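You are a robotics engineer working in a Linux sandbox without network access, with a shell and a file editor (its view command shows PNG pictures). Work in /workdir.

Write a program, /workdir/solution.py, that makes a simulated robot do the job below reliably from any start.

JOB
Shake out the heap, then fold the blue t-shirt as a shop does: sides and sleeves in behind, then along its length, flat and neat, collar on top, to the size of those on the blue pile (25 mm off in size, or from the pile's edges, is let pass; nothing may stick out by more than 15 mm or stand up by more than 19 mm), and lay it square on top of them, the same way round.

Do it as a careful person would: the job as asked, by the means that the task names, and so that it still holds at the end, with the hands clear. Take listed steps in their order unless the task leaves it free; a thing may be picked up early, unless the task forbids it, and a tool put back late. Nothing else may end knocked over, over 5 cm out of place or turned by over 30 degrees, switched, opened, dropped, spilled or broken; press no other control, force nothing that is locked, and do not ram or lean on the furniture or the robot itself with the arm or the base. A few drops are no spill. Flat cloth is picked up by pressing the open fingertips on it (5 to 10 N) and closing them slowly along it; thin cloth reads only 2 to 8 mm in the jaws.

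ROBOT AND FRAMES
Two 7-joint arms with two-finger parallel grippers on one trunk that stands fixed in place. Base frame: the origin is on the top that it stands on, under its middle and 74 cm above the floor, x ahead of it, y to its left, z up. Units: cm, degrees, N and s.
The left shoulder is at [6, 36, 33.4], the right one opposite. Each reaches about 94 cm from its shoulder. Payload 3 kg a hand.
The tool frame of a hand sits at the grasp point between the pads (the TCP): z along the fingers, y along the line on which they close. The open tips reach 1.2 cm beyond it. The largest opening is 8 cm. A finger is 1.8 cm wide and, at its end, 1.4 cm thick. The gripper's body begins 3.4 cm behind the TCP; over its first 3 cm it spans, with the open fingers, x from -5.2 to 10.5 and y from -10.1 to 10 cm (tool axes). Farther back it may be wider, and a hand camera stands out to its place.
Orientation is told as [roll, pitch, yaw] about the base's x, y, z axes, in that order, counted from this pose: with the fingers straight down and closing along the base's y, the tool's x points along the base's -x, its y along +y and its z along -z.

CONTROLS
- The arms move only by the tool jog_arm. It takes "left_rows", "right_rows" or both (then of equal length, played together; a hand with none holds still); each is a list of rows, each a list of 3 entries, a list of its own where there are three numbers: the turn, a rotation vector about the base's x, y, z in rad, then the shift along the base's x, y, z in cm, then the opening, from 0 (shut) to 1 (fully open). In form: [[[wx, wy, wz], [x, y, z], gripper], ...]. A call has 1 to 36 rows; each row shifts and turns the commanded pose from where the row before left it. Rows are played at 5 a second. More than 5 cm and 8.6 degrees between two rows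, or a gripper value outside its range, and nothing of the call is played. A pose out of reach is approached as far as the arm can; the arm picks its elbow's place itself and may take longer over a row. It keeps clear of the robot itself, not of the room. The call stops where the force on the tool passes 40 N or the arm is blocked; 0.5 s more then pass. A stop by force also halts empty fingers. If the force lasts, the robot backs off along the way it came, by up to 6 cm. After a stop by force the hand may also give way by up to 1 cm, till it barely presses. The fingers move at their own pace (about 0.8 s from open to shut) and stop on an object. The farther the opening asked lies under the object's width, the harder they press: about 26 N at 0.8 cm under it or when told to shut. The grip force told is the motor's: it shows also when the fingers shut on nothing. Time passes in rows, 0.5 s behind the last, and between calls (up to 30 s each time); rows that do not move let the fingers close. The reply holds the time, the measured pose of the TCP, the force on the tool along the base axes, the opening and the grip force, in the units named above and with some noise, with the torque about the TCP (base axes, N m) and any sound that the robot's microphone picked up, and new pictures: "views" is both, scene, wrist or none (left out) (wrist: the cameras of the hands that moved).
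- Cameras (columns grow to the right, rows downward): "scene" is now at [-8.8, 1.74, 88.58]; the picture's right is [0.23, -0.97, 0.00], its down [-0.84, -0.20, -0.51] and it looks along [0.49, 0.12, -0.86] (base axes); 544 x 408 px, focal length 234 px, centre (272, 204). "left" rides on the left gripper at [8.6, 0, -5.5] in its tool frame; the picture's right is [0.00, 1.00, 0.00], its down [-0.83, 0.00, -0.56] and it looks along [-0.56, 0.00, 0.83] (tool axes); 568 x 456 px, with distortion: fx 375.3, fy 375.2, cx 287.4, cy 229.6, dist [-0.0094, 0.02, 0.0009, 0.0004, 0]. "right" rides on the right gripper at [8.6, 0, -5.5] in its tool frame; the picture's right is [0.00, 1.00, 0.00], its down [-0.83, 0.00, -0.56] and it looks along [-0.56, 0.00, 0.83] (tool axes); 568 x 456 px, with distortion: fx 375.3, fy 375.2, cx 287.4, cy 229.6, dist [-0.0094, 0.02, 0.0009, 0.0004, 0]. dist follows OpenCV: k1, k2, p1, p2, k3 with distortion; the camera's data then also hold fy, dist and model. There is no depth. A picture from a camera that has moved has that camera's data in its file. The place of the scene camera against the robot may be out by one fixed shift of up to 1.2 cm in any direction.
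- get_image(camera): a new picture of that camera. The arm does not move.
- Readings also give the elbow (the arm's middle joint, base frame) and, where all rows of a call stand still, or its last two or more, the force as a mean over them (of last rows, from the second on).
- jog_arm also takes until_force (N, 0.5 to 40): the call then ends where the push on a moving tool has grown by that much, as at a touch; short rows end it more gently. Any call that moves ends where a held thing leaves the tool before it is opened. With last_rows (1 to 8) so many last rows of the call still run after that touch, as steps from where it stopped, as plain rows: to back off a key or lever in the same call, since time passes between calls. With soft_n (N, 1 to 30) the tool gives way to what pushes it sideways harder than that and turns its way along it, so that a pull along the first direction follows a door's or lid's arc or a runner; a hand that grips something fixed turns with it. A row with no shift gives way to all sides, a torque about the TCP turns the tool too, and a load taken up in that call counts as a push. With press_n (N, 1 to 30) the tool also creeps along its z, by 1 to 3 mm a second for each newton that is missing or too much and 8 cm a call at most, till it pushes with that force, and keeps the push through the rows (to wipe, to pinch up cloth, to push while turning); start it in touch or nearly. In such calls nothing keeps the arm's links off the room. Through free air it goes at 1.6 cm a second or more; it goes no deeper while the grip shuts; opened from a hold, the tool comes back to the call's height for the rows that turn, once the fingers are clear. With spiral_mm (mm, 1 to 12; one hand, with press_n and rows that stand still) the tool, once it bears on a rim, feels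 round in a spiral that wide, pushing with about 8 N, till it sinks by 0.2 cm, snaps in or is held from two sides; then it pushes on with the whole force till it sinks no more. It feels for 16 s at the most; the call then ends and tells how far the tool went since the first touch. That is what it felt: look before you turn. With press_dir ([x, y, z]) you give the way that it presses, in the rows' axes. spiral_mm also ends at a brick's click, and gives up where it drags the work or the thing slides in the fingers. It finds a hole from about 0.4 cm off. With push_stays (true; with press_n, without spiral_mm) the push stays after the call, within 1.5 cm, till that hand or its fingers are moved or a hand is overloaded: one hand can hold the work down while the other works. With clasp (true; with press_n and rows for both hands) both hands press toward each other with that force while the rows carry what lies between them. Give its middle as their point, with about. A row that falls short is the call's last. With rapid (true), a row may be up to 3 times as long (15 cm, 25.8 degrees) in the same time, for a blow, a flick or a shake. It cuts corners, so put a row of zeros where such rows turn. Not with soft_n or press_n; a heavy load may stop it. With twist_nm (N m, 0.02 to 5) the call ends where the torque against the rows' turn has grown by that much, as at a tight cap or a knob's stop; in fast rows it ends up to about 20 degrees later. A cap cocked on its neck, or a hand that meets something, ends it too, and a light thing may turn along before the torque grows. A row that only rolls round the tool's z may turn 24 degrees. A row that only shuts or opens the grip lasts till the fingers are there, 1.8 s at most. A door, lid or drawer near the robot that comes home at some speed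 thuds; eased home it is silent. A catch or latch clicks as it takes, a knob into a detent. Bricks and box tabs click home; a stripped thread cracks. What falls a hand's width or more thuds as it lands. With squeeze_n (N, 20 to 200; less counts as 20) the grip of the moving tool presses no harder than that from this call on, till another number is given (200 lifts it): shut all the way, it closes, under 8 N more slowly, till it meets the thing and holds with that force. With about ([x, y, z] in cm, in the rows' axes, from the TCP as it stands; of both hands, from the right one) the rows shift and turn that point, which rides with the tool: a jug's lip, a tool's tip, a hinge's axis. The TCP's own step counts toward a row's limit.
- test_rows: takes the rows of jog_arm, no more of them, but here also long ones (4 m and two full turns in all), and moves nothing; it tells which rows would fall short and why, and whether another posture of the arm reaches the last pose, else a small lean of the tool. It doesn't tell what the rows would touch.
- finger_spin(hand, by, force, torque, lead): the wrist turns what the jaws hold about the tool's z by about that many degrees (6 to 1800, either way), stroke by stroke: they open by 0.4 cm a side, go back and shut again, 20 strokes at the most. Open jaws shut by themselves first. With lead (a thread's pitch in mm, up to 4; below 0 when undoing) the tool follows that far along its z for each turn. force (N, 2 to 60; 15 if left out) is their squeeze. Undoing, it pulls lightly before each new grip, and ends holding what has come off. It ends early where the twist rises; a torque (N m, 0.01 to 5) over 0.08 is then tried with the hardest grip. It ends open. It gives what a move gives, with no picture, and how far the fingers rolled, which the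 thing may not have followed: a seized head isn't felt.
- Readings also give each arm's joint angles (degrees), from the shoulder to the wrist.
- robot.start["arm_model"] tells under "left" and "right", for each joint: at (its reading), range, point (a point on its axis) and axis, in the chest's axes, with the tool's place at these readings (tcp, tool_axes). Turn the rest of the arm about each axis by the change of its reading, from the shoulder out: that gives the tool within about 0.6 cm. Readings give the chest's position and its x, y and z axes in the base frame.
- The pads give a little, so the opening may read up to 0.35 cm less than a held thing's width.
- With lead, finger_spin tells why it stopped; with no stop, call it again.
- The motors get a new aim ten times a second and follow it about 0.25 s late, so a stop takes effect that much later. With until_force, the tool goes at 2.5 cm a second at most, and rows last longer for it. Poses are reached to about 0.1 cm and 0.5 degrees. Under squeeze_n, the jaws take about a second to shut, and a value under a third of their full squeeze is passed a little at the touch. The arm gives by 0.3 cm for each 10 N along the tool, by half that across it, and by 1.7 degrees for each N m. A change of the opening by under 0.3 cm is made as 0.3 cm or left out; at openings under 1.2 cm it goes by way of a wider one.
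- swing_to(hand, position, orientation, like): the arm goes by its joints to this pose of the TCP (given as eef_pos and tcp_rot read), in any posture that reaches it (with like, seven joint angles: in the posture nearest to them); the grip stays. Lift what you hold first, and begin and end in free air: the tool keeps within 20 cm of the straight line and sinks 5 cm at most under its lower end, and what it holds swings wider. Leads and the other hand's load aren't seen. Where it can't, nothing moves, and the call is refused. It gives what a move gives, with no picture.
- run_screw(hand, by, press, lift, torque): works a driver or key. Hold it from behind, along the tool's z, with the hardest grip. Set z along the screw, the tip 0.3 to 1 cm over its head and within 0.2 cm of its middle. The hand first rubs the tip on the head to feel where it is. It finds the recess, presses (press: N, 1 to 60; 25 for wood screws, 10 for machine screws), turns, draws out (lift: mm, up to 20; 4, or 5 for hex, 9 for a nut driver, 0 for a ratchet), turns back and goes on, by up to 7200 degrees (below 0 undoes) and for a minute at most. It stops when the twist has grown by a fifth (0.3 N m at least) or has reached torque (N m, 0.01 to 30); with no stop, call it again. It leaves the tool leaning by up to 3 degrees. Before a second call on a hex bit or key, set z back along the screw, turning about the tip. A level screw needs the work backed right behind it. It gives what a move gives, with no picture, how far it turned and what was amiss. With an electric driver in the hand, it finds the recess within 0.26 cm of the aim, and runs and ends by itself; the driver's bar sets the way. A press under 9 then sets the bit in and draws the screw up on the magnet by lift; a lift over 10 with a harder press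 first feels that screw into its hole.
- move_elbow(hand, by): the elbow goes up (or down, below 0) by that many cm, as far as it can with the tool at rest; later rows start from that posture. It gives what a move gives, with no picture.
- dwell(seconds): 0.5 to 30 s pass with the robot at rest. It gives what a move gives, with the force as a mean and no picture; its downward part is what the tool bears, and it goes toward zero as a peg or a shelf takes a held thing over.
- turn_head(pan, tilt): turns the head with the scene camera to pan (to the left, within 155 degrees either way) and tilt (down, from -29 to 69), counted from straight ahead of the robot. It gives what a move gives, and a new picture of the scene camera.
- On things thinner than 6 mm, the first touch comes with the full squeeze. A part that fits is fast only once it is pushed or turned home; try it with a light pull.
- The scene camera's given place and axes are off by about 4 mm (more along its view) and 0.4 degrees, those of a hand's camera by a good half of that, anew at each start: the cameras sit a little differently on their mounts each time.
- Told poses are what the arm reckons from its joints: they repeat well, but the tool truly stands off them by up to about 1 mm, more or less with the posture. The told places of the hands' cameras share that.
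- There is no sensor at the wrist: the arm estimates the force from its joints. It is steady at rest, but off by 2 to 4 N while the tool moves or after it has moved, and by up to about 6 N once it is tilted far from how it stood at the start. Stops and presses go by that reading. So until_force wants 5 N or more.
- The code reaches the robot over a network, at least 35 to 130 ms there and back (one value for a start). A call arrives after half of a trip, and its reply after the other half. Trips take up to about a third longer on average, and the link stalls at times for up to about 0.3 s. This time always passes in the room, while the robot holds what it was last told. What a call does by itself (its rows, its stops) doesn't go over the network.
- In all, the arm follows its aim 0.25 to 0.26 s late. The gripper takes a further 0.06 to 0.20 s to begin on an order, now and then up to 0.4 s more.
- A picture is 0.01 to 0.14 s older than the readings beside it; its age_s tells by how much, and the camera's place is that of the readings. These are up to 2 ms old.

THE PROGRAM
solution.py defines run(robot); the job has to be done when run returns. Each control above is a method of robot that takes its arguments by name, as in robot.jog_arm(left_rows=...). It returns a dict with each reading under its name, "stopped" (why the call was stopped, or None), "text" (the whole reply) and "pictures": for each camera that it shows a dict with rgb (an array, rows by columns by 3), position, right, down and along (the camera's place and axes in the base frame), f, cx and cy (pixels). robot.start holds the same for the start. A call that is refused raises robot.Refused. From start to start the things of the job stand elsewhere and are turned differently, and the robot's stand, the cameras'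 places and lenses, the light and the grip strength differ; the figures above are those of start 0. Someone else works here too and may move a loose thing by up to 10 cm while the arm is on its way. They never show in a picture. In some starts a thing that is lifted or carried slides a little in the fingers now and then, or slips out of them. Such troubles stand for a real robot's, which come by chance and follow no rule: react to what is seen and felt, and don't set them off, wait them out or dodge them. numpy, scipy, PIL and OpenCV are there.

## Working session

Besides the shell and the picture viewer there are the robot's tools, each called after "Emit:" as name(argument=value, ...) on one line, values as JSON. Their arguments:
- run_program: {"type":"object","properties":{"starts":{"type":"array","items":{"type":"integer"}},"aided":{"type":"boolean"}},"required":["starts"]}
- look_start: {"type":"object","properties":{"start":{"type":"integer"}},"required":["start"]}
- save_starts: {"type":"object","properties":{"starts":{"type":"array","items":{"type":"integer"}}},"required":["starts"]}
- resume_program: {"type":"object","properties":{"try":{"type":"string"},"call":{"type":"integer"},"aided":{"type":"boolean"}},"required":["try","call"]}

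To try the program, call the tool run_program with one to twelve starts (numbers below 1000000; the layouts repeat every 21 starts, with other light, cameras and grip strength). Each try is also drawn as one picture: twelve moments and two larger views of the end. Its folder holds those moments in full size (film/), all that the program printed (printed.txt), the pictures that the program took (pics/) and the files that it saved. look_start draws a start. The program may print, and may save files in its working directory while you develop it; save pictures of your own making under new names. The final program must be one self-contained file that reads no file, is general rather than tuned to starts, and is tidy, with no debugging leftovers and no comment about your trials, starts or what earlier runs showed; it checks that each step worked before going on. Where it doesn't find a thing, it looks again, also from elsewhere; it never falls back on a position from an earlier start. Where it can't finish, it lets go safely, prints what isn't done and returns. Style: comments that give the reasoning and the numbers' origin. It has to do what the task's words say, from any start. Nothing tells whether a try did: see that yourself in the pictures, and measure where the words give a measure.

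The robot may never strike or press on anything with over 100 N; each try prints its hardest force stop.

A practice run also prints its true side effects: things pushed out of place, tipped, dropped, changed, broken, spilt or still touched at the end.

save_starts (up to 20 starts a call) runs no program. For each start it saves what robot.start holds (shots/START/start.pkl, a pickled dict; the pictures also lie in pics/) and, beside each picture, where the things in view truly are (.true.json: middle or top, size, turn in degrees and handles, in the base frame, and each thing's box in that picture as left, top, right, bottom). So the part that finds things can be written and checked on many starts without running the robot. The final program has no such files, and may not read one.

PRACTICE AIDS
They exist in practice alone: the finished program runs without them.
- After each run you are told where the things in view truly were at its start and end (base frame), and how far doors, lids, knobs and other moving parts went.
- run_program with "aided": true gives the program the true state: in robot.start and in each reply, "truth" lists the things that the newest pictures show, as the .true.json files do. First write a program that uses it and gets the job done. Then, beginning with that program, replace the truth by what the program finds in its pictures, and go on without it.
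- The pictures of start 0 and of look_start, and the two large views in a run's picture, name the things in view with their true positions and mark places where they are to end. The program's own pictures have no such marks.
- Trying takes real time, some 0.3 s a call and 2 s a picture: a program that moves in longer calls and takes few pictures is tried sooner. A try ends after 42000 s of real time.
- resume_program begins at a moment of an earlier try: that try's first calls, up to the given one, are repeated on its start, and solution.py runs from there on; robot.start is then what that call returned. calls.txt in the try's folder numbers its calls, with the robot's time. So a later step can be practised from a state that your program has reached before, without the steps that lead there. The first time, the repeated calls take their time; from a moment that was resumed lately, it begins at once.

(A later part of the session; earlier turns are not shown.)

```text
start 7: the program ran to its end; ended at 421 s after 163 calls; force stops 1, the hardest at 51 N; side effects: shirt board was pushed out of place; shirt pile was pushed out of place; picture: runs/018_start7/film.png
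truly, at the start (base frame, cm): blue t-shirt middle [43.8, 10.8, 4.4], its own corners (two of the hem, then the upper outer ends) [[42.9, 20.2, 0.4], [45.6, 9.8, 0.2], [31.2, 18.9, 1.2], [49.7, 17.7, 0.1]], the middle of its top edge [40.6, -0.1, 0.5], 12% lying open
truly, at the end (base frame, cm): blue t-shirt middle [34.5, 8.6, 2.5], its own corners (two of the hem, then the upper outer ends) [[24.0, 18.0, 0.1], [12.1, 22.5, 0.1], [36.9, 3.1, 0.9], [50.0, 6.4, 1.5]], the middle of its top edge [42.6, -2.0, 3.1], 20% lying open; folded blue t-shirt middle [36.0, 34.4, 3.7], turned 118.0 degrees; folded blue t-shirt middle [32.6, 35.5, 1.7], turned 116.0 degrees
olde', [33.2, 56.6, 1.7], 91.0)])
 57 t=175 see_pile  (Rect(44.8 24.2 a=19.5 35.6x27.8), [('folde', [44.7, 24.6, 3.7], 110.0), ('folde', [44.8, 24.5, 1.7], 108.0)])
 63 t=190 see_pile  (Rect(32.6 38.3 a=74.9 35.6x27.8), [('folde', [32.8, 38.6, 3.7], 166.0), ('folde', [33.6, 38.2, 1.7], 163.0)])
 69 t=205 see_pile  (Rect(34.8 22.7 a=92.3 35.6x27.8), [('folde', [34.8, 22.8, 3.7], -177.0), ('folde', [35.4, 22.4, 1.7], 180.0)])
 70 t=207 see_packet Rect(41.9 -19.4 a=90.0 31.3x25.8) top_z 5.9
 75 t=225 pinch  [('left', array([53.2, -6. ,  2. ]), 0.7, 6.5), ('right', array([30.7, -6. ,  2.3]), 0.75, 25.7)]
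Attempt 1 failed: stopped in row 5 (left hand): the arm was blocked (arm near the other arm); the commanded pose is now the measured one
 90 t=272 see_pile  (Rect(34.8 22.6 a=92.3 35.6x27.8), [('folde', [34.8, 22.8, 3.7], -177.0), ('folde', [35.4, 22.4, 1.7], 180.0)])
 96 t=290 see_pile  (Rect(42.4 59.6 a=87.4 35.6x27.8), [('folde', [42.4, 59.8, 3.7], 178.0), ('folde', [42.5, 59.3, 1.7], 176.0)])
A push went wrong: stopped in row 33 (left hand): the force on the tool passed its limit at 51 N (the readings are from after the stop); the commanded pose is now the measured one
107 t=318 see_pile  (Rect(35.7 35.1 a=26.4 35.6x27.8), [])
A push went wrong: something lies where the fingers should go down
116 t=336 see_pile  (Rect(35.6 34.9 a=27.4 35.6x27.8), [('folde', [36.0, 34.4, 3.7], 118.0), ('folde', [32.6, 35.5, 1.7], 116.0)])
A push went wrong: something lies where the fingers should go down
125 t=353 see_pile  (Rect(35.6 34.8 a=27.4 35.6x27.8), [('folde', [36.0, 34.4, 3.7], 118.0), ('folde', [32.6, 35.5, 1.7], 116.0)])
A push went wrong: something lies where the fingers should go down
134 t=369 see_pile  (Rect(35.5 35.1 a=27.2 35.6x27.8), [('folde', [36.0, 34.4, 3.7], 118.0), ('folde', [32.6, 35.5, 1.7], 116.0)])
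A push went wrong: something lies where the fingers should go down
143 t=387 see_pile  (Rect(35.7 34.6 a=27.4 35.6x27.8), [('folde', [36.0, 34.4, 3.7], 118.0), ('folde', [32.6, 35.5, 1.7], 116.0)])
A push went wrong: something lies where the fingers should go down
152 t=403 see_pile  (Rect(35.6 34.7 a=27.9 35.6x27.8), [('folde', [36.0, 34.4, 3.7], 118.0), ('folde', [32.6, 35.5, 1.7], 116.0)])
A push went wrong: something lies where the fingers should go down
161 t=419 see_pile  (Rect(35.6 34.9 a=27.0 35.6x27.8), [('folde', [36.0, 34.4, 3.7], 118.0), ('folde', [32.6, 35.5, 1.7], 116.0)])
Attempt 2 failed: the pile could not be brought to its place
CAP

start 8: the program ran to its end; ended at 422 s after 131 calls; force stops 0; side effects: open day tee is still touched; picture: runs/018_start8/film.png
truly, at the start (base frame, cm): blue t-shirt middle [43.8, 10.8, 4.4], its own corners (two of the hem, then the upper outer ends) [[42.9, 20.2, 0.4], [45.6, 9.8, 0.2], [31.2, 18.9, 1.2], [49.7, 17.7, 0.1]], the middle of its top edge [40.6, -0.1, 0.5], 12% lying open
truly, at the end (base frame, cm): blue t-shirt middle [47.4, -6.6, 31.6], its own corners (two of the hem, then the upper outer ends) [[54.8, -18.3, 0.2], [42.1, 9.1, 9.9], [46.9, 17.0, 59.2], [46.3, -21.5, 17.3]], the middle of its top edge [45.3, -20.9, 55.0], 10% lying open
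tempt 1 failed: the hem was not caught by both layers
 35 t=114 widen 67.13 
 37 t=117 hold_up ('other', np.float64(58.5)) ({'left': (0, 12.1), 'right': (3, 20.0)}, array([18, 31, 39, 38, 37, 38, 50, 58, 48, 38]), 'ink 0.042', 'span 64.4')
 41 t=130 pinch  [('left', array([49.1,  9.7,  1.2]), 0.44, 5.0)]
 43 t=139 widen 73.16 
 45 t=142 hold_up ('diagonal', np.float64(48.0)) ({'left': (1, 9.8), 'right': (3, 20.0)}, array([ 2, 18, 29, 27, 35, 46, 39, 35, 28, 17]), 'ink 0.035', 'span 70.5')
 49 t=162 pinch  [('right', array([40.3, 22.1,  1.7]), 0.36, 10.1)]
 51 t=170 widen 41.95 
 53 t=174 hold_up ('other', np.float64(70.0)) ({'left': (1, 13.0), 'right': (0, 21.8)}, array([ 0, 12, 28, 38, 48, 57, 62, 67, 69, 65]), 'ink 0.000', 'span 40.2')
 57 t=194 pinch  [('left', array([ 38.4, -11. ,   1.8]), 0.86, 13.1)]
 59 t=201 widen 65.49 
 61 t=205 hold_up ('mirrored', np.float64(55.0)) ({'left': (3, 1.3), 'right': (0, 20.8)}, array([12, 37, 45, 51, 54, 42, 32, 28, 19,  6]), 'ink 0.000', 'span 62.7')
 65 t=219 pinch  [('right', array([29.5,  6.1,  1.3]), 0.46, 2.7)]
 67 t=227 widen 61.09 
 69 t=231 hold_up ('other', np.float64(55.5)) ({'left': (3, 1.3), 'right': (2, 1.2)}, array([ 5, 24, 46, 52, 52, 52, 53, 55, 54, 52]), 'ink 0.027', 'span 54.9')
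 73 t=244 pinch  [('left', array([32.7, 15.4,  1.4]), 0.42, 4.0)]
 75 t=253 widen 76.99 
 77 t=256 hold_up ('mirrored', np.float64(45.0)) ({'left': (0, 2.4), 'right': (2, 1.2)}, array([ 3, 13, 23, 44, 41, 38, 33, 23, 12,  4]), 'ink 0.000', 'span 74.0')
 81 t=274 pinch  [('right', array([ 32.9, -15.3,   1.6]), 0.48, 6.6)]
 83 t=283 widen 73.17 
 85 t=287 hold_up ('diagonal', np.float64(39.5)) ({'left': (0, 2.5), 'right': (1, 28.3)}, array([ 1,  3,  6, 12, 17, 23, 28, 36, 39, 32]), 'ink 0.000', 'span 70.3')
Taking hold again: a hand did not get where it was sent
Taking hold again: a hand did not get where it was sent
101 t=325 pinch  [('right', array([52. , 31.9,  4.5]), 8.0, -0.5)]
Taking hold again: the right hand has no cloth
108 t=345 pinch  [('right', array([51.6, 31.9,  4.2]), 7.98, -2.2)]
Taking hold again: the right hand has no cloth
115 t=369 pinch  [('right', array([50.9, 32.2,  1.9]), 0.73, 3.0)]
121 t=388 pinch  [('left', array([35.8, -7.2,  1.3]), 0.42, 4.3)]
123 t=398 widen 75.87 
125 t=402 hold_up ('diagonal', np.float64(42.0)) ({'left': (2, 0.7), 'right': (0, 6.9)}, array([ 4, 17, 26, 34, 36, 39, 39, 42, 18, 10]), 'ink 0.048', 'span 73.0')
129 t=416 pinch  [('right', array([34.3, 23.5,  1.5]), 0.48, 5.7)]
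CAP

start 9: the program ran to its end; ended at 421 s after 133 calls; force stops 0; side effects: open day tee is still touched; picture: runs/018_start9/film.png
truly, at the start (base frame, cm): blue t-shirt middle [39.2, 9.2, 4.4], its own corners (two of the hem, then the upper outer ends) [[40.1, -0.2, 0.4], [37.4, 10.2, 0.2], [51.8, 1.1, 1.2], [33.3, 2.3, 0.1]], the middle of its top edge [42.4, 20.1, 0.5], 12% lying open
truly, at the end (base frame, cm): blue t-shirt middle [45.1, -1.3, 9.0], its own corners (two of the hem, then the upper outer ends) [[35.5, -9.0, 0.9], [49.4, -34.7, 23.2], [21.4, -14.9, 0.1], [50.0, 36.0, 23.4]], the middle of its top edge [35.8, 19.4, 0.2], 39% lying open; folded blue t-shirt middle [33.1, 60.9, 3.7], turned 97.0 degrees; shirt board middle [32.8, 59.6, 0.4], turned 98.0 degrees; folded blue t-shirt middle [29.9, 59.8, 1.7], turned 97.0 degrees
 6.9)]
 30 t=115 widen 56.08 
 32 t=120 hold_up ('side, front', np.float64(39.5)) ({'left': (0, 1.6), 'right': (3, 1.1)}, array([ 1, 37, 38, 40, 41, 42, 43, 66, 53, 48]), 'ink 0.031', 'span 54.3')
 36 t=131 fold_line {'left': array([48. , 18.2]), 'right': array([ 43., -36.])} 
 39 t=141 pinch  [('left', array([48.1, 16.2,  1.4]), 0.38, 7.4), ('right', array([ 43.1, -34.4,   1.6]), 0.34, 10.3)]
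 41 t=148 widen 63.519999999999996 
FLAW a corner sticks out at the side
 46 t=161 see_strip (Rect(40.6 -23.5 a=89.2 34.5x26.8), array([1.8, 0.7])) ('top_z 3.0', None)
 50 t=178 pinch  [('left', array([29.2, -6.2,  1.8]), 0.76, 6.0), ('right', array([52.7, -6.4,  1.9]), 0.63, 9.6)]
FLAW the shirt did not fold cleanly along its length
 57 t=196 see_packet Rect(40.9 -19.5 a=90.0 31.5x28.2) top_z 5.6
 58 t=199 see_pile  (Rect(32.2 61.3 a=8.3 35.4x27.8), [('folde', [32.0, 61.4, 3.7], 100.0), ('folde', [31.8, 60.1, 1.7], 97.0)])
 64 t=218 see_pile  (Rect(44.2 24.7 a=18.0 35.4x27.8), [('folde', [44.3, 24.7, 3.7], 109.0), ('folde', [44.3, 24.4, 1.7], 106.0)])
 70 t=234 see_pile  (Rect(32.2 39.3 a=75.1 35.4x27.8), [('folde', [32.1, 39.2, 3.7], 166.0), ('folde', [32.9, 38.8, 1.7], 163.0)])
 76 t=250 see_pile  (Rect(33.9 22.3 a=89.2 35.4x27.8), [('folde', [33.9, 22.2, 3.7], -180.0), ('folde', [34.3, 21.7, 1.7], 178.0)])
FLAW the shirt did not fold cleanly along its length
 77 t=252 see_packet Rect(41.1 -19.4 a=90.0 31.8x28.2) top_z 5.6
 82 t=269 pinch  [('left', array([53.7, -5.8,  2. ]), 0.73, 6.2), ('right', array([28.6, -5.6,  2.2]), 0.69, 21.4)]
Attempt 1 failed: a hand did not get where it was sent
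 95 t=313 see_pile  (Rect(34.5 24.5 a=87.3 35.4x27.8), [('folde', [34.3, 24.4, 3.7], 178.0), ('folde', [34.3, 21.7, 1.7], 178.0)])
101 t=331 see_pile  (Rect(40.9 62.2 a=86.8 35.4x27.8), [('folde', [41.2, 62.0, 3.7], 176.0), ('folde', [40.8, 59.2, 1.7], 176.0)])
107 t=349 see_pile  (Rect(33.2 43.7 a=24.6 35.4x27.8), [('folde', [33.5, 43.5, 3.7], 116.0), ('folde', [30.9, 43.2, 1.7], 116.0)])
115 t=369 see_pile  (Rect(33.0 60.9 a=5.8 35.4x27.8), [('folde', [33.1, 60.9, 3.7], 97.0), ('folde', [29.9, 59.8, 1.7], 97.0)])
117 t=371 return_pile  ('top_z 12.1', None)
122 t=386 pinch  [('right', array([21.5, -2.9,  1.6]), 0.48, 5.6)]
127 t=403 pinch  [('left', array([49.9, 11.1,  1.2]), 0.42, -0.1)]
129 t=412 widen 76.89 
131 t=416 hold_up ('mirrored', np.float64(48.0)) ({'left': (3, 0.5), 'right': (1, 1.6)}, array([ 8, 25, 32, 39, 42, 44, 44, 41, 20, 12]), 'ink 0.000', 'span 74.0')
CAP

start 10: the program ran to its end; ended at 342 s after 120 calls; force stops 1, the hardest at 58 N; side effects: open day tee is still touched; picture: runs/018_start10/film.png
truly, at the start (base frame, cm): blue t-shirt middle [43.8, 10.8, 4.4], its own corners (two of the hem, then the upper outer ends) [[42.9, 20.2, 0.4], [45.6, 9.8, 0.2], [31.2, 18.9, 1.2], [49.7, 17.7, 0.1]], the middle of its top edge [40.6, -0.1, 0.5], 12% lying open
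truly, at the end (base frame, cm): blue t-shirt middle [25.4, 43.9, 5.7], its own corners (two of the hem, then the upper outer ends) [[18.7, 35.0, 4.1], [23.2, 58.1, 4.9], [15.8, 50.3, 4.1], [20.0, 51.2, 5.7]], the middle of its top edge [11.5, 26.6, 0.3], 25% lying open; folded blue t-shirt middle [34.6, 48.1, 3.7], turned 94.0 degrees; folded blue t-shirt middle [32.1, 48.8, 1.7], turned 94.0 degrees; shirt board middle [34.8, 51.3, 0.4], turned 118.0 degrees
([ 39.6, -31.9,   1.6]), 0.32, 7.0)]
 33 t=108 widen 62.339999999999996 
FLAW the hem was not caught by both layers
Attempt 1 failed: the hem was not caught by both layers
 35 t=114 widen 62.58 
 37 t=119 hold_up ('side, front', np.float64(39.5)) ({'left': (0, 14.0), 'right': (3, 18.2)}, array([20, 29, 38, 39, 40, 41, 46, 52, 55, 55]), 'ink 0.051', 'span 54.9')
FLAW the side was not laid flat
 40 t=129 fold_line {'left': array([42.3, 27.5]), 'right': array([ 47.3, -34.8])} 
 43 t=140 pinch  [('left', array([42.4, 25.4,  1.5]), 0.29, 10.9), ('right', array([ 47.3, -33.2,   1.4]), 0.25, 6.1)]
 45 t=146 widen 63.58 
FLAW the hem was not caught by both layers
FLAW the shirt is not as wide as the pile
FLAW a corner sticks out at the side
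 50 t=159 see_strip (Rect(34.7 -21.8 a=86.9 34.6x18.8), array([ 8.9, -2.6])) ('top_z 4.8', None)
 54 t=170 pinch  [('left', array([27.8, -4.1,  1.6]), 0.49, 5.9), ('right', array([43.6, -4.7,  1.9]), 0.57, 8.6)]
 61 t=192 see_packet Rect(34.0 -18.7 a=96.7 37.6x19.1) top_z 7.7
 62 t=194 see_pile  (Rect(35.0 48.7 a=-1.9 35.5x27.7), [('folde', [35.2, 48.2, 3.7], 89.0), ('folde', [34.7, 48.0, 1.7], 87.0)])
 68 t=212 see_pile  (Rect(44.3 24.7 a=19.9 35.5x27.7), [('folde', [44.5, 24.6, 3.7], 110.0), ('folde', [44.6, 24.5, 1.7], 108.0)])
 74 t=228 see_pile  (Rect(31.9 38.7 a=76.5 35.5x27.7), [('folde', [32.5, 38.6, 3.7], 167.0), ('folde', [33.1, 38.2, 1.7], 165.0)])
 80 t=242 see_pile  (Rect(29.2 25.5 a=88.8 35.5x27.7), [('folde', [29.7, 25.4, 3.7], 179.0), ('folde', [29.9, 24.8, 1.7], 177.0)])
FLAW the shirt did not fold cleanly along its length
 82 t=246 see_packet Rect(33.9 -18.9 a=96.3 37.7x18.6) top_z 7.7
 86 t=265 pinch  [('left', array([39.9, -1.6,  1.9]), 0.4, 8.1), ('right', array([24.4, -3.2,  1.6]), 0.46, 3.5)]
Attempt 2 failed: a hand did not get where it was sent
102 t=302 see_pile  (Rect(38.5 56.9 a=88.4 35.5x27.7), [('folde', [38.3, 57.2, 3.7], 179.0), ('folde', [38.4, 56.7, 1.7], 177.0)])
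A push went wrong: stopped in row 31 (left hand): the force on the tool passed its limit at 58 N (the readings are from after the stop); the commanded pose is now the measured one
112 t=326 see_pile  (Rect(35.6 37.7 a=34.9 35.5x27.7), [('folde', [36.4, 37.1, 3.7], 126.0)])
118 t=339 see_pile  (Rect(33.5 48.3 a=2.9 35.5x27.7), [('folde', [34.6, 48.1, 3.7], 94.0), ('folde', [32.1, 48.8, 1.7], 94.0)])
120 t=342 return_pile  ('top_z 11.2', None)
Not done: the hem was not caught by both layers; the shirt is not folded and laid on the pile

start 11: the program crashed; ended at 151 s after 52 calls; force stops 0; side effects: none; picture: runs/018_start11/film.png
truly, at the start (base frame, cm): blue t-shirt middle [43.8, 10.8, 4.4], its own corners (two of the hem, then the upper outer ends) [[42.9, 20.2, 0.4], [45.6, 9.8, 0.2], [31.2, 18.9, 1.2], [49.7, 17.7, 0.1]], the middle of its top edge [40.6, -0.1, 0.5], 12% lying open
truly, at the end (base frame, cm): blue t-shirt middle [41.5, -15.8, 1.8], its own corners (two of the hem, then the upper outer ends) [[45.4, -17.9, 0.2], [34.5, -12.9, 0.1], [42.8, -21.0, 1.0], [39.7, -23.6, 1.3]], the middle of its top edge [36.9, -32.6, 0.2], 24% lying open; folded blue t-shirt middle [32.3, 62.8, 3.7], turned 78.0 degrees; folded blue t-shirt middle [31.9, 62.3, 1.7], turned 76.0 degrees; shirt board middle [32.4, 62.5, 0.4], turned 77.0 degrees; yellow lens cloth middle [22.0, 113.2, 2.2], its own corners [[25.4, 105.1, 0.1], [26.3, 112.4, 1.8], [20.4, 126.5, 0.1], [25.1, 114.8, 2.8]], 18% lying open
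.000', 'span 74.1')
 20 t=61 pinch  [('right', array([19.8, 13.8,  1.5]), 0.46, 6.8)]
 22 t=68 widen 57.349999999999994 
 24 t=72 hold_up ('side, front', np.float64(42.0)) ({'left': (0, 1.2), 'right': (3, 2.4)}, array([ 4, 40, 41, 43, 45, 46, 50, 63, 51, 51]), 'ink 0.028', 'span 54.7')
 28 t=84 fold_line {'left': array([48.5, 20.5]), 'right': array([ 41.3, -36.8])} 
 31 t=96 pinch  [('left', array([48.7, 18.5,  1.5]), 0.78, 6.8), ('right', array([ 41.4, -35.2,   1.5]), 0.35, 4.8)]
 33 t=102 widen 63.53 
FLAW the shirt is not as wide as the pile
FLAW a corner sticks out at the side
 38 t=115 see_strip (Rect(40.8 -23.7 a=91.3 34.6x25.3), array([2.4, 2.7])) ('top_z 2.9', None)
 42 t=126 pinch  [('left', array([29.4, -6.8,  1.8]), 0.72, 6.6), ('right', array([51.5, -6.1,  1.9]), 0.67, 6.0)]
 50 t=146 see_packet Rect(40.9 -19.0 a=90.0 31.0x27.2) top_z 5.6
 51 t=149 see_pile  (Rect(32.1 62.8 a=-12.7 35.5x27.7), [('folde', [32.3, 62.8, 3.7], 78.0), ('folde', [31.9, 62.3, 1.7], 76.0)])
Traceback (most recent call last):
  File "solution.py", line 1139, in run
    try: _run(robot)
         ~~~~^^^^^^^
  File "solution.py", line 1058, in run
    fold_and_stack(bot)
    ~~~~~~~~~~~~~~^^^^^
  File "solution.py", line 1045, in fold_and_stack
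    fetch_pile(bot, see_packet(bot, top))
    ~~~~~~~~~~^^^^^^^^^^^^^^^^^^^^^^^^^^^
  File "solution.py", line 1111, in g
    r = f(b, *a, **k)
  File "solution.py", line 631, in fetch_pile
    steer(bot, next_push, PILE_TOP)
    ~~~~~^^^^^^^^^^^^^^^^^^^^^^^^^^
  File "solution.py", line 599, in steer
    push(bot, *order)
    ~~~~^^^^^^^^^^^^^
  File "solution.py", line 1111, in g
    r = f(b, *a, **k)
  File "solution.py", line 581, in push
    bot.move(left=hand(0, 2.5, 17), ease=False, **FAST)
    ~~~~~~~~^^^^^^^^^^^^^^^^^^^^^^^^^^^^^^^^^^^^^^^^^^^
  File "solution.py", line 357, in move
    stopped = self.call('jog_arm', views=views if done or touch else 'none', **rows, **options)['stopped']
              ~~~~~~~~~^^^^^^^^^^^^^^^^^^^^^^^^^^^^^^^^^^^^^^^^^^^^^^^^^^^^^^^^^^^^^^^^^^^^^^^^
  File "solution.py", line 1094, in _logged
    if 'own_corners' in t: log('   truth', t['own_corners'], t['neck'], t['lies_open'], t['top_z'])
                                                             ~^^^^^^^^
KeyError: 'neck'
```

View /workdir/runs/018_start0/film.png

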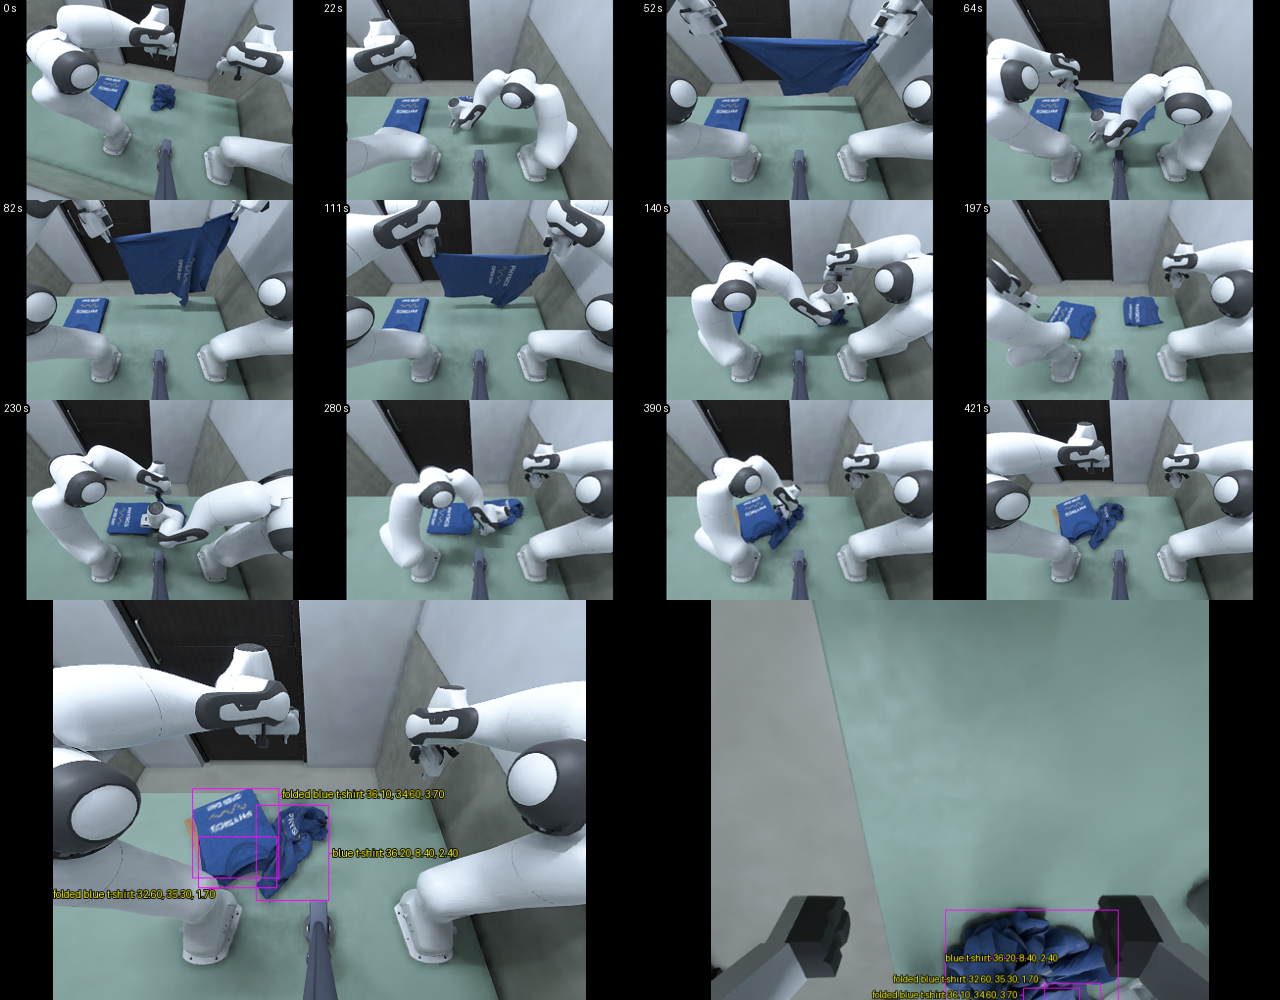

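```bash
cd /workdir; cat lg; for s in 0 2 3 7 8 10 11; do echo "#### $s"; head -32 runs/018_start$s/printed.txt | cut -c1-210; done
```

```text
#!/bin/bash
grep -v "   q " runs/$1/log.txt | sed -E 's/ E \[[^]]*\]//g; s/, /,/g' | cut -c1-${2:-200}
#### 0
  2 t=3 find_pile Rect(35.3 59.9 a=1.2 35.2x27.5) [('folde', [35.1, 60.3, 3.7], 92.0), ('folde', [34.5, 59.8, 1.7], 89.0)]
  7 t=22 pinch  [('right', array([31.1, 15.7,  2. ]), 0.84, 11.9)]
 12 t=43 pinch  [('left', array([48.6,  1.1,  1.2]), 0.46, 0.9)]
 14 t=52 widen 75.53999999999999 
 16 t=56 hold_up ('diagonal', np.float64(42.5)) ({'left': (0, 2.0), 'right': (2, 2.7)}, array([ 1,  8, 17, 42, 42, 42, 42, 40, 34, 32]), 'ink 0.000', 'span 72.6')
 20 t=74 pinch  [('right', array([18.9, 11.7,  1.6]), 0.64, 9.6)]
 22 t=81 widen 57.150000000000006 
 24 t=85 hold_up ('side, front', np.float64(43.0)) ({'left': (0, 1.8), 'right': (3, 2.1)}, array([ 7, 41, 42, 43, 43, 42, 45, 65, 47, 48]), 'ink 0.025', 'span 54.8')
 28 t=96 fold_line {'left': array([48.3, 19.2]), 'right': array([ 40.8, -36.8])} 
 31 t=104 pinch  [('left', array([48.4, 17.2,  1.5]), 0.38, 7.2), ('right', array([ 40.8, -35.1,   1.5]), 0.26, 8.9)]
 33 t=111 widen 63.489999999999995 
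FLAW a corner sticks out at the side
 38 t=123 see_strip (Rect(40.7 -23.3 a=90.3 34.3x25.3), array([1.2, 2.8])) ('top_z 2.9', None)
 42 t=138 pinch  [('left', array([29.6, -6.2,  1.7]), 0.67, 6.6), ('right', array([51.8, -5.9,  1.9]), 0.67, 7.7)]
 49 t=157 see_packet Rect(41.3 -19.7 a=93.1 31.3x26.8) top_z 5.5
 50 t=160 see_pile  (Rect(34.9 59.7 a=0.8 35.2x27.5), [('folde', [35.1, 60.3, 3.7], 92.0), ('folde', [34.5, 59.8, 1.7], 89.0)])
 56 t=179 see_pile  (Rect(44.6 24.2 a=18.8 35.2x27.5), [('folde', [44.8, 24.6, 3.7], 110.0), ('folde', [44.8, 24.5, 1.7], 107.0)])
 62 t=194 see_pile  (Rect(32.4 37.5 a=76.8 35.2x27.5), [('folde', [32.9, 38.1, 3.7], 168.0), ('folde', [33.5, 37.7, 1.7], 165.0)])
 68 t=208 see_pile  (Rect(33.6 21.0 a=87.7 35.2x27.5), [('folde', [33.9, 21.4, 3.7], 179.0), ('folde', [34.0, 20.9, 1.7], 176.0)])
 69 t=211 see_packet Rect(41.5 -19.6 a=94.0 31.2x26.8) top_z 5.5
 74 t=229 pinch  [('left', array([52.4, -5.4,  2.1]), 0.81, 8.5), ('right', array([28.8, -7. ,  2. ]), 0.78, 12.1)]
Attempt 1 failed: stopped in row 4 (left hand): the arm was blocked (arm near the other arm); the commanded pose is now the measured one
 88 t=272 see_pile  (Rect(33.6 21.0 a=87.5 35.2x27.5), [('folde', [33.9, 21.4, 3.7], 179.0), ('folde', [34.0, 20.9, 1.7], 176.0)])
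 94 t=291 see_pile  (Rect(44.2 59.5 a=92.2 35.2x27.5), [('folde', [44.5, 59.8, 3.7], -177.0), ('folde', [45.1, 59.4, 1.7], -180.0)])
A push went wrong: stopped in row 2 (left hand): the force on the tool passed its limit at 43 N (the readings are from after the stop); the commanded pose is now the measured one
106 t=318 see_pile  (Rect(35.7 35.0 a=26.9 35.2x27.5), [])
A push went wrong: something lies where the fingers should go down
115 t=334 see_pile  (Rect(35.4 35.0 a=27.1 35.2x27.5), [('folde', [36.1, 34.6, 3.7], 119.0), ('folde', [32.7, 35.3, 1.7], 113.0)])
A push went wrong: something lies where the fingers should go down
124 t=350 see_pile  (Rect(35.4 34.8 a=27.9 35.2x27.5), [('folde', [36.1, 34.6, 3.7], 119.0), ('folde', [32.7, 35.3, 1.7], 113.0)])
A push went wrong: something lies where the fingers should go down
133 t=366 see_pile  (Rect(35.4 34.8 a=27.7 35.2x27.5), [('folde', [36.1, 34.6, 3.7], 119.0), ('folde', [32.7, 35.3, 1.7], 113.0)])
#### 2
  2 t=3 find_pile Rect(34.7 57.1 a=2.6 35.3x27.6) [('folde', [34.3, 57.1, 3.7], 93.0)]
  7 t=21 pinch  [('right', array([31.2, 16.2,  1.8]), 0.75, 11.3)]
 12 t=42 pinch  [('left', array([47.3, -0.2,  1.3]), 0.4, 0.7)]
 14 t=51 widen 76.64 
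 16 t=54 hold_up ('diagonal', np.float64(42.5)) ({'left': (0, 1.3), 'right': (2, 2.2)}, array([ 1,  6, 14, 34, 42, 42, 41, 40, 35, 30]), 'ink 0.000', 'span 73.9')
 20 t=74 pinch  [('right', array([19.3, 11.3,  1.5]), 0.49, 7.4)]
 22 t=80 widen 57.25 
 24 t=85 hold_up ('side, front', np.float64(41.5)) ({'left': (0, 1.3), 'right': (3, 1.8)}, array([ 0, 36, 39, 42, 43, 44, 43, 61, 48, 48]), 'ink 0.028', 'span 54.7')
 28 t=95 fold_line {'left': array([49.3, 20.2]), 'right': array([ 41.5, -35.5])} 
 31 t=103 pinch  [('left', array([49.5, 18.2,  1.6]), 0.49, 8.8), ('right', array([ 41.6, -33.9,   1.6]), 0.27, 0.6)]
 33 t=109 widen 63.44 
FLAW the shirt is not as wide as the pile
FLAW a corner sticks out at the side
 38 t=122 see_strip (Rect(41.4 -23.3 a=90.8 34.4x25.3), array([1. , 2.9])) ('top_z 3.4', None)
 42 t=131 pinch  [('left', array([30.2, -6.5,  1.7]), 0.58, 7.1), ('right', array([52.3, -5.9,  1.8]), 0.61, 6.3)]
 49 t=145 see_packet Rect(41.6 -19.2 a=93.6 30.3x26.8) top_z 5.0
 50 t=148 see_pile  (Rect(34.2 56.9 a=2.1 35.3x27.6), [('folde', [34.3, 57.1, 3.7], 93.0), ('folde', [34.0, 56.5, 1.7], 91.0)])
 56 t=165 see_pile  (Rect(44.7 24.6 a=18.8 35.3x27.6), [('folde', [44.9, 24.7, 3.7], 110.0), ('folde', [44.9, 24.6, 1.7], 107.0)])
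 62 t=181 see_pile  (Rect(32.4 39.0 a=75.7 35.3x27.6), [('folde', [32.8, 39.0, 3.7], 166.0), ('folde', [33.5, 38.7, 1.7], 164.0)])
 68 t=197 see_pile  (Rect(34.4 21.7 a=89.8 35.3x27.6), [('folde', [34.7, 21.7, 3.7], -179.0), ('folde', [35.1, 21.1, 1.7], 178.0)])
 69 t=198 see_packet Rect(41.5 -19.3 a=93.2 30.3x26.8) top_z 5.0
 74 t=215 pinch  [('left', array([52.7, -5.7,  2.1]), 0.75, 9.6), ('right', array([29.1, -7. ,  2.1]), 0.84, 21.1)]
Attempt 1 failed: stopped in row 5 (left hand): the arm was blocked (arm near the other arm); the commanded pose is now the measured one
 89 t=260 see_pile  (Rect(34.4 21.7 a=90.0 35.3x27.6), [('folde', [34.7, 21.8, 3.7], -179.0), ('folde', [35.1, 21.1, 1.7], 178.0)])
 95 t=278 see_pile  (Rect(43.6 59.9 a=90.7 35.3x27.6), [('folde', [43.8, 60.0, 3.7], -178.0), ('folde', [44.2, 59.3, 1.7], 179.0)])
A push went wrong: stopped in row 35 (left hand): the force on the tool passed its limit at 42 N (the readings are from after the stop); the commanded pose is now the measured one
105 t=304 see_pile  (Rect(35.6 36.9 a=27.7 35.3x27.6), [])
A push went wrong: something lies where the fingers should go down
114 t=320 see_pile  (Rect(35.4 36.6 a=28.1 35.3x27.6), [('folde', [36.1, 35.9, 3.7], 118.0), ('folde', [32.7, 36.4, 1.7], 115.0)])
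A push went wrong: something lies where the fingers should go down
123 t=335 see_pile  (Rect(35.4 36.5 a=28.5 35.3x27.6), [('folde', [36.1, 35.9, 3.7], 118.0), ('folde', [32.7, 36.4, 1.7], 115.0)])
A push went wrong: something lies where the fingers should go down
#### 3
  2 t=3 find_pile Rect(35.3 51.7 a=1.7 35.3x27.8) [('folde', [35.3, 51.8, 3.7], 92.0), ('folde', [34.7, 51.3, 1.7], 89.0)]
  7 t=21 pinch  [('right', array([31.1, 16.3,  2. ]), 0.78, 13.3)]
 12 t=38 pinch  [('left', array([49.5,  0.9,  1.2]), 0.41, 0.1)]
 14 t=48 widen 75.83000000000001 
 16 t=51 hold_up ('diagonal', np.float64(47.0)) ({'left': (0, 2.8), 'right': (2, 2.2)}, array([ 4, 12, 21, 47, 46, 45, 43, 40, 35, 33]), 'ink 0.000', 'span 73.0')
 20 t=65 pinch  [('right', array([20.7, 11.9,  1.5]), 0.37, 9.3)]
 22 t=73 widen 58.34 
 24 t=78 hold_up ('side, front', np.float64(45.0)) ({'left': (0, 2.8), 'right': (3, 1.4)}, array([40, 41, 44, 44, 47, 50, 53, 65, 54, 55]), 'ink 0.032', 'span 54.8')
 28 t=89 fold_line {'left': array([48. , 22.8]), 'right': array([ 40., -35.])} 
 31 t=102 pinch  [('left', array([48.2, 20.7,  1.5]), 0.78, 6.3), ('right', array([ 40.1, -33.4,   1.6]), 0.37, 7.5)]
 33 t=108 widen 63.510000000000005 
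FLAW the hem was not caught by both layers
Attempt 1 failed: the hem was not caught by both layers
 35 t=114 widen 68.68 
 37 t=117 hold_up ('other', np.float64(59.0)) ({'left': (0, 12.8), 'right': (3, 19.8)}, array([20, 34, 42, 40, 42, 43, 55, 59, 50, 39]), 'ink 0.045', 'span 65.9')
 41 t=135 pinch  [('left', array([47. ,  9.2,  1.2]), 0.44, -1.1)]
 43 t=145 widen 76.88 
 45 t=148 hold_up ('diagonal', np.float64(44.5)) ({'left': (1, 7.3), 'right': (3, 19.4)}, array([ 8, 24, 33, 35, 43, 42, 37, 33, 29, 15]), 'ink 0.013', 'span 74.0')
 49 t=168 pinch  [('right', array([28.3, 14.9,  1.6]), 0.55, 8.6)]
Taking hold again: the right hand has no cloth
 56 t=195 pinch  [('right', array([ 51.1, -15.8,   1.6]), 0.67, 10.3)]
 58 t=204 widen 76.89 
 60 t=207 hold_up ('diagonal', np.float64(37.0)) ({'left': (1, 7.9), 'right': (3, 18.8)}, array([ 6, 15, 25, 34, 32, 33, 32, 28, 23, 17]), 'ink 0.011', 'span 74.0')
 64 t=225 pinch  [('left', array([28.5,  7.2,  1.4]), 0.44, -0.3)]
 66 t=233 widen 64.03999999999999 
 68 t=236 hold_up ('other', np.float64(41.5)) ({'left': (0, 9.0), 'right': (3, 19.6)}, array([16, 41, 37, 34, 29, 24, 18, 19, 21, 16]), 'ink 0.000', 'span 61.2')
 73 t=256 pinch  [('right', array([ 44.5, -20.9,   1.5]), 0.7, 10.8)]
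 75 t=263 widen 64.84 
 77 t=266 hold_up ('other', np.float64(46.5)) ({'left': (0, 8.9), 'right': (3, 1.6)}, array([13, 46, 45, 45, 42, 37, 31, 33, 35, 22]), 'ink 0.015', 'span 62.1')
 82 t=287 pinch  [('left', array([32.2, 16.7,  1.5]), 0.48, -0.8)]
 84 t=296 widen 76.66 
 86 t=300 hold_up ('other', np.float64(28.5)) ({'left': (1, 8.8), 'right': (3, 1.6)}, array([ 5, 13, 19, 22, 21, 25, 27, 21, 15,  8]), 'ink 0.002', 'span 73.9')
#### 7
  2 t=3 find_pile Rect(33.9 57.1 a=3.7 35.6x27.8) [('folde', [33.6, 57.3, 3.7], 94.0)]
  8 t=18 pinch  [('right', array([31.4, 16.2,  2. ]), 0.72, 3.5)]
 13 t=33 pinch  [('left', array([49.2,  0.8,  1.3]), 0.45, 1.4)]
 15 t=43 widen 76.00999999999999 
 17 t=46 hold_up ('diagonal', np.float64(42.5)) ({'left': (0, 1.3), 'right': (2, 2.2)}, array([ 2,  9, 17, 42, 42, 41, 40, 38, 32, 25]), 'ink 0.000', 'span 73.2')
 21 t=70 pinch  [('right', array([19.4, 11.7,  1.5]), 0.5, 6.0)]
 23 t=78 widen 58.989999999999995 
 25 t=83 hold_up ('side, front', np.float64(42.0)) ({'left': (0, 1.2), 'right': (3, 2.1)}, array([40, 40, 41, 42, 42, 46, 61, 57, 50, 49]), 'ink 0.025', 'span 55.0')
 29 t=94 fold_line {'left': array([47.3, 23. ]), 'right': array([ 42. , -33.5])} 
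 32 t=102 pinch  [('left', array([47.3, 21. ,  1.5]), 0.28, 5.6), ('right', array([ 42.2, -31.9,   1.6]), 0.25, 3.0)]
 34 t=108 widen 63.39 
FLAW the shirt is not as wide as the pile
 39 t=121 see_strip (Rect(41.3 -23.7 a=90.6 34.7x25.8), array([1.4, 2.7])) ('top_z 3.1', None)
 43 t=136 pinch  [('left', array([29.8, -6.5,  1.7]), 0.68, 7.5), ('right', array([52.5, -6.1,  1.8]), 0.62, 6.5)]
 50 t=157 see_packet Rect(41.6 -19.4 a=87.6 31.2x25.8) top_z 5.9
 51 t=159 see_pile  (Rect(33.7 57.3 a=2.9 35.6x27.8), [('folde', [33.6, 57.3, 3.7], 94.0), ('folde', [33.2, 56.6, 1.7], 91.0)])
 57 t=175 see_pile  (Rect(44.8 24.2 a=19.5 35.6x27.8), [('folde', [44.7, 24.6, 3.7], 110.0), ('folde', [44.8, 24.5, 1.7], 108.0)])
 63 t=190 see_pile  (Rect(32.6 38.3 a=74.9 35.6x27.8), [('folde', [32.8, 38.6, 3.7], 166.0), ('folde', [33.6, 38.2, 1.7], 163.0)])
 69 t=205 see_pile  (Rect(34.8 22.7 a=92.3 35.6x27.8), [('folde', [34.8, 22.8, 3.7], -177.0), ('folde', [35.4, 22.4, 1.7], 180.0)])
 70 t=207 see_packet Rect(41.9 -19.4 a=90.0 31.3x25.8) top_z 5.9
 75 t=225 pinch  [('left', array([53.2, -6. ,  2. ]), 0.7, 6.5), ('right', array([30.7, -6. ,  2.3]), 0.75, 25.7)]
Attempt 1 failed: stopped in row 5 (left hand): the arm was blocked (arm near the other arm); the commanded pose is now the measured one
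 90 t=272 see_pile  (Rect(34.8 22.6 a=92.3 35.6x27.8), [('folde', [34.8, 22.8, 3.7], -177.0), ('folde', [35.4, 22.4, 1.7], 180.0)])
 96 t=290 see_pile  (Rect(42.4 59.6 a=87.4 35.6x27.8), [('folde', [42.4, 59.8, 3.7], 178.0), ('folde', [42.5, 59.3, 1.7], 176.0)])
A push went wrong: stopped in row 33 (left hand): the force on the tool passed its limit at 51 N (the readings are from after the stop); the commanded pose is now the measured one
107 t=318 see_pile  (Rect(35.7 35.1 a=26.4 35.6x27.8), [])
A push went wrong: something lies where the fingers should go down
116 t=336 see_pile  (Rect(35.6 34.9 a=27.4 35.6x27.8), [('folde', [36.0, 34.4, 3.7], 118.0), ('folde', [32.6, 35.5, 1.7], 116.0)])
A push went wrong: something lies where the fingers should go down
125 t=353 see_pile  (Rect(35.6 34.8 a=27.4 35.6x27.8), [('folde', [36.0, 34.4, 3.7], 118.0), ('folde', [32.6, 35.5, 1.7], 116.0)])
A push went wrong: something lies where the fingers should go down
134 t=369 see_pile  (Rect(35.5 35.1 a=27.2 35.6x27.8), [('folde', [36.0, 34.4, 3.7], 118.0), ('folde', [32.6, 35.5, 1.7], 116.0)])
#### 8
  2 t=3 find_pile Rect(32.2 59.8 a=14.2 35.3x27.5) [('folde', [31.9, 59.4, 3.7], 105.0)]
  7 t=21 pinch  [('right', array([31.4, 16.7,  1.8]), 0.8, 10.5)]
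 12 t=38 pinch  [('left', array([47.1,  0.9,  1.3]), 0.42, 1.8)]
 14 t=47 widen 75.03999999999999 
 16 t=50 hold_up ('diagonal', np.float64(45.0)) ({'left': (0, 0.5), 'right': (2, 2.0)}, array([ 2,  9, 18, 44, 45, 44, 43, 41, 36, 33]), 'ink 0.000', 'span 72.3')
 20 t=66 pinch  [('right', array([18.7, 10.4,  1.4]), 0.42, 5.6)]
 22 t=74 widen 59.46 
 24 t=78 hold_up ('side, front', np.float64(42.0)) ({'left': (0, 0.4), 'right': (3, 1.7)}, array([41, 41, 42, 42, 45, 47, 48, 66, 51, 52]), 'ink 0.027', 'span 54.9')
 28 t=89 fold_line {'left': array([47.3, 22.2]), 'right': array([ 40. , -35.2])} 
 31 t=101 pinch  [('left', array([47.4, 20.2,  1.5]), 0.25, 10.6), ('right', array([ 40.1, -33.7,   1.6]), 0.73, 6.9)]
 33 t=107 widen 63.53 
FLAW the hem was not caught by both layers
Attempt 1 failed: the hem was not caught by both layers
 35 t=114 widen 67.13 
 37 t=117 hold_up ('other', np.float64(58.5)) ({'left': (0, 12.1), 'right': (3, 20.0)}, array([18, 31, 39, 38, 37, 38, 50, 58, 48, 38]), 'ink 0.042', 'span 64.4')
 41 t=130 pinch  [('left', array([49.1,  9.7,  1.2]), 0.44, 5.0)]
 43 t=139 widen 73.16 
 45 t=142 hold_up ('diagonal', np.float64(48.0)) ({'left': (1, 9.8), 'right': (3, 20.0)}, array([ 2, 18, 29, 27, 35, 46, 39, 35, 28, 17]), 'ink 0.035', 'span 70.5')
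 49 t=162 pinch  [('right', array([40.3, 22.1,  1.7]), 0.36, 10.1)]
 51 t=170 widen 41.95 
 53 t=174 hold_up ('other', np.float64(70.0)) ({'left': (1, 13.0), 'right': (0, 21.8)}, array([ 0, 12, 28, 38, 48, 57, 62, 67, 69, 65]), 'ink 0.000', 'span 40.2')
 57 t=194 pinch  [('left', array([ 38.4, -11. ,   1.8]), 0.86, 13.1)]
 59 t=201 widen 65.49 
 61 t=205 hold_up ('mirrored', np.float64(55.0)) ({'left': (3, 1.3), 'right': (0, 20.8)}, array([12, 37, 45, 51, 54, 42, 32, 28, 19,  6]), 'ink 0.000', 'span 62.7')
 65 t=219 pinch  [('right', array([29.5,  6.1,  1.3]), 0.46, 2.7)]
 67 t=227 widen 61.09 
 69 t=231 hold_up ('other', np.float64(55.5)) ({'left': (3, 1.3), 'right': (2, 1.2)}, array([ 5, 24, 46, 52, 52, 52, 53, 55, 54, 52]), 'ink 0.027', 'span 54.9')
 73 t=244 pinch  [('left', array([32.7, 15.4,  1.4]), 0.42, 4.0)]
 75 t=253 widen 76.99 
 77 t=256 hold_up ('mirrored', np.float64(45.0)) ({'left': (0, 2.4), 'right': (2, 1.2)}, array([ 3, 13, 23, 44, 41, 38, 33, 23, 12,  4]), 'ink 0.000', 'span 74.0')
 81 t=274 pinch  [('right', array([ 32.9, -15.3,   1.6]), 0.48, 6.6)]
 83 t=283 widen 73.17 
#### 10
  2 t=3 find_pile Rect(34.9 48.6 a=-1.1 35.5x27.7) [('folde', [35.2, 48.2, 3.7], 89.0), ('folde', [34.7, 48.0, 1.7], 87.0)]
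  7 t=18 pinch  [('right', array([30.7, 16.3,  1.9]), 0.47, 13.0)]
 12 t=34 pinch  [('left', array([46.9,  6.2,  1.2]), 0.47, 2.4)]
 14 t=43 widen 76.82 
 16 t=46 hold_up ('diagonal', np.float64(45.0)) ({'left': (0, 1.8), 'right': (2, 2.3)}, array([ 2, 10, 19, 45, 43, 41, 39, 37, 30, 23]), 'ink 0.000', 'span 73.9')
 20 t=70 pinch  [('right', array([18.4, 13.1,  1.4]), 0.44, 7.7)]
 22 t=78 widen 60.21 
 24 t=82 hold_up ('side, front', np.float64(39.5)) ({'left': (0, 1.9), 'right': (3, 1.9)}, array([ 1, 37, 38, 40, 44, 47, 61, 61, 54, 56]), 'ink 0.037', 'span 55.0')
 28 t=94 fold_line {'left': array([46.5, 21. ]), 'right': array([ 39.5, -33.5])} 
 31 t=101 pinch  [('left', array([46.9, 19. ,  1.7]), 0.21, 15.5), ('right', array([ 39.6, -31.9,   1.6]), 0.32, 7.0)]
 33 t=108 widen 62.339999999999996 
FLAW the hem was not caught by both layers
Attempt 1 failed: the hem was not caught by both layers
 35 t=114 widen 62.58 
 37 t=119 hold_up ('side, front', np.float64(39.5)) ({'left': (0, 14.0), 'right': (3, 18.2)}, array([20, 29, 38, 39, 40, 41, 46, 52, 55, 55]), 'ink 0.051', 'span 54.9')
FLAW the side was not laid flat
 40 t=129 fold_line {'left': array([42.3, 27.5]), 'right': array([ 47.3, -34.8])} 
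 43 t=140 pinch  [('left', array([42.4, 25.4,  1.5]), 0.29, 10.9), ('right', array([ 47.3, -33.2,   1.4]), 0.25, 6.1)]
 45 t=146 widen 63.58 
FLAW the hem was not caught by both layers
FLAW the shirt is not as wide as the pile
FLAW a corner sticks out at the side
 50 t=159 see_strip (Rect(34.7 -21.8 a=86.9 34.6x18.8), array([ 8.9, -2.6])) ('top_z 4.8', None)
 54 t=170 pinch  [('left', array([27.8, -4.1,  1.6]), 0.49, 5.9), ('right', array([43.6, -4.7,  1.9]), 0.57, 8.6)]
 61 t=192 see_packet Rect(34.0 -18.7 a=96.7 37.6x19.1) top_z 7.7
 62 t=194 see_pile  (Rect(35.0 48.7 a=-1.9 35.5x27.7), [('folde', [35.2, 48.2, 3.7], 89.0), ('folde', [34.7, 48.0, 1.7], 87.0)])
 68 t=212 see_pile  (Rect(44.3 24.7 a=19.9 35.5x27.7), [('folde', [44.5, 24.6, 3.7], 110.0), ('folde', [44.6, 24.5, 1.7], 108.0)])
 74 t=228 see_pile  (Rect(31.9 38.7 a=76.5 35.5x27.7), [('folde', [32.5, 38.6, 3.7], 167.0), ('folde', [33.1, 38.2, 1.7], 165.0)])
 80 t=242 see_pile  (Rect(29.2 25.5 a=88.8 35.5x27.7), [('folde', [29.7, 25.4, 3.7], 179.0), ('folde', [29.9, 24.8, 1.7], 177.0)])
FLAW the shirt did not fold cleanly along its length
 82 t=246 see_packet Rect(33.9 -18.9 a=96.3 37.7x18.6) top_z 7.7
 86 t=265 pinch  [('left', array([39.9, -1.6,  1.9]), 0.4, 8.1), ('right', array([24.4, -3.2,  1.6]), 0.46, 3.5)]
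#### 11
  2 t=3 find_pile Rect(32.6 62.5 a=-12.3 35.5x27.7) [('folde', [32.3, 62.8, 3.7], 78.0)]
  7 t=18 pinch  [('right', array([31.2, 16.7,  2. ]), 0.46, 12.7)]
 12 t=35 pinch  [('left', array([52. ,  6. ,  1.3]), 0.41, -0.4)]
 14 t=44 widen 76.88 
 16 t=47 hold_up ('diagonal', np.float64(44.0)) ({'left': (0, 1.3), 'right': (2, 1.3)}, array([ 1, 10, 19, 44, 43, 43, 41, 39, 32, 24]), 'ink 0.000', 'span 74.1')
 20 t=61 pinch  [('right', array([19.8, 13.8,  1.5]), 0.46, 6.8)]
 22 t=68 widen 57.349999999999994 
 24 t=72 hold_up ('side, front', np.float64(42.0)) ({'left': (0, 1.2), 'right': (3, 2.4)}, array([ 4, 40, 41, 43, 45, 46, 50, 63, 51, 51]), 'ink 0.028', 'span 54.7')
 28 t=84 fold_line {'left': array([48.5, 20.5]), 'right': array([ 41.3, -36.8])} 
 31 t=96 pinch  [('left', array([48.7, 18.5,  1.5]), 0.78, 6.8), ('right', array([ 41.4, -35.2,   1.5]), 0.35, 4.8)]
 33 t=102 widen 63.53 
FLAW the shirt is not as wide as the pile
FLAW a corner sticks out at the side
 38 t=115 see_strip (Rect(40.8 -23.7 a=91.3 34.6x25.3), array([2.4, 2.7])) ('top_z 2.9', None)
 42 t=126 pinch  [('left', array([29.4, -6.8,  1.8]), 0.72, 6.6), ('right', array([51.5, -6.1,  1.9]), 0.67, 6.0)]
 50 t=146 see_packet Rect(40.9 -19.0 a=90.0 31.0x27.2) top_z 5.6
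 51 t=149 see_pile  (Rect(32.1 62.8 a=-12.7 35.5x27.7), [('folde', [32.3, 62.8, 3.7], 78.0), ('folde', [31.9, 62.3, 1.7], 76.0)])
Traceback (most recent call last):
  File "solution.py", line 1139, in run
    try: _run(robot)
         ~~~~^^^^^^^
  File "solution.py", line 1058, in run
    fold_and_stack(bot)
    ~~~~~~~~~~~~~~^^^^^
  File "solution.py", line 1045, in fold_and_stack
    fetch_pile(bot, see_packet(bot, top))
    ~~~~~~~~~~^^^^^^^^^^^^^^^^^^^^^^^^^^^
  File "solution.py", line 1111, in g
```

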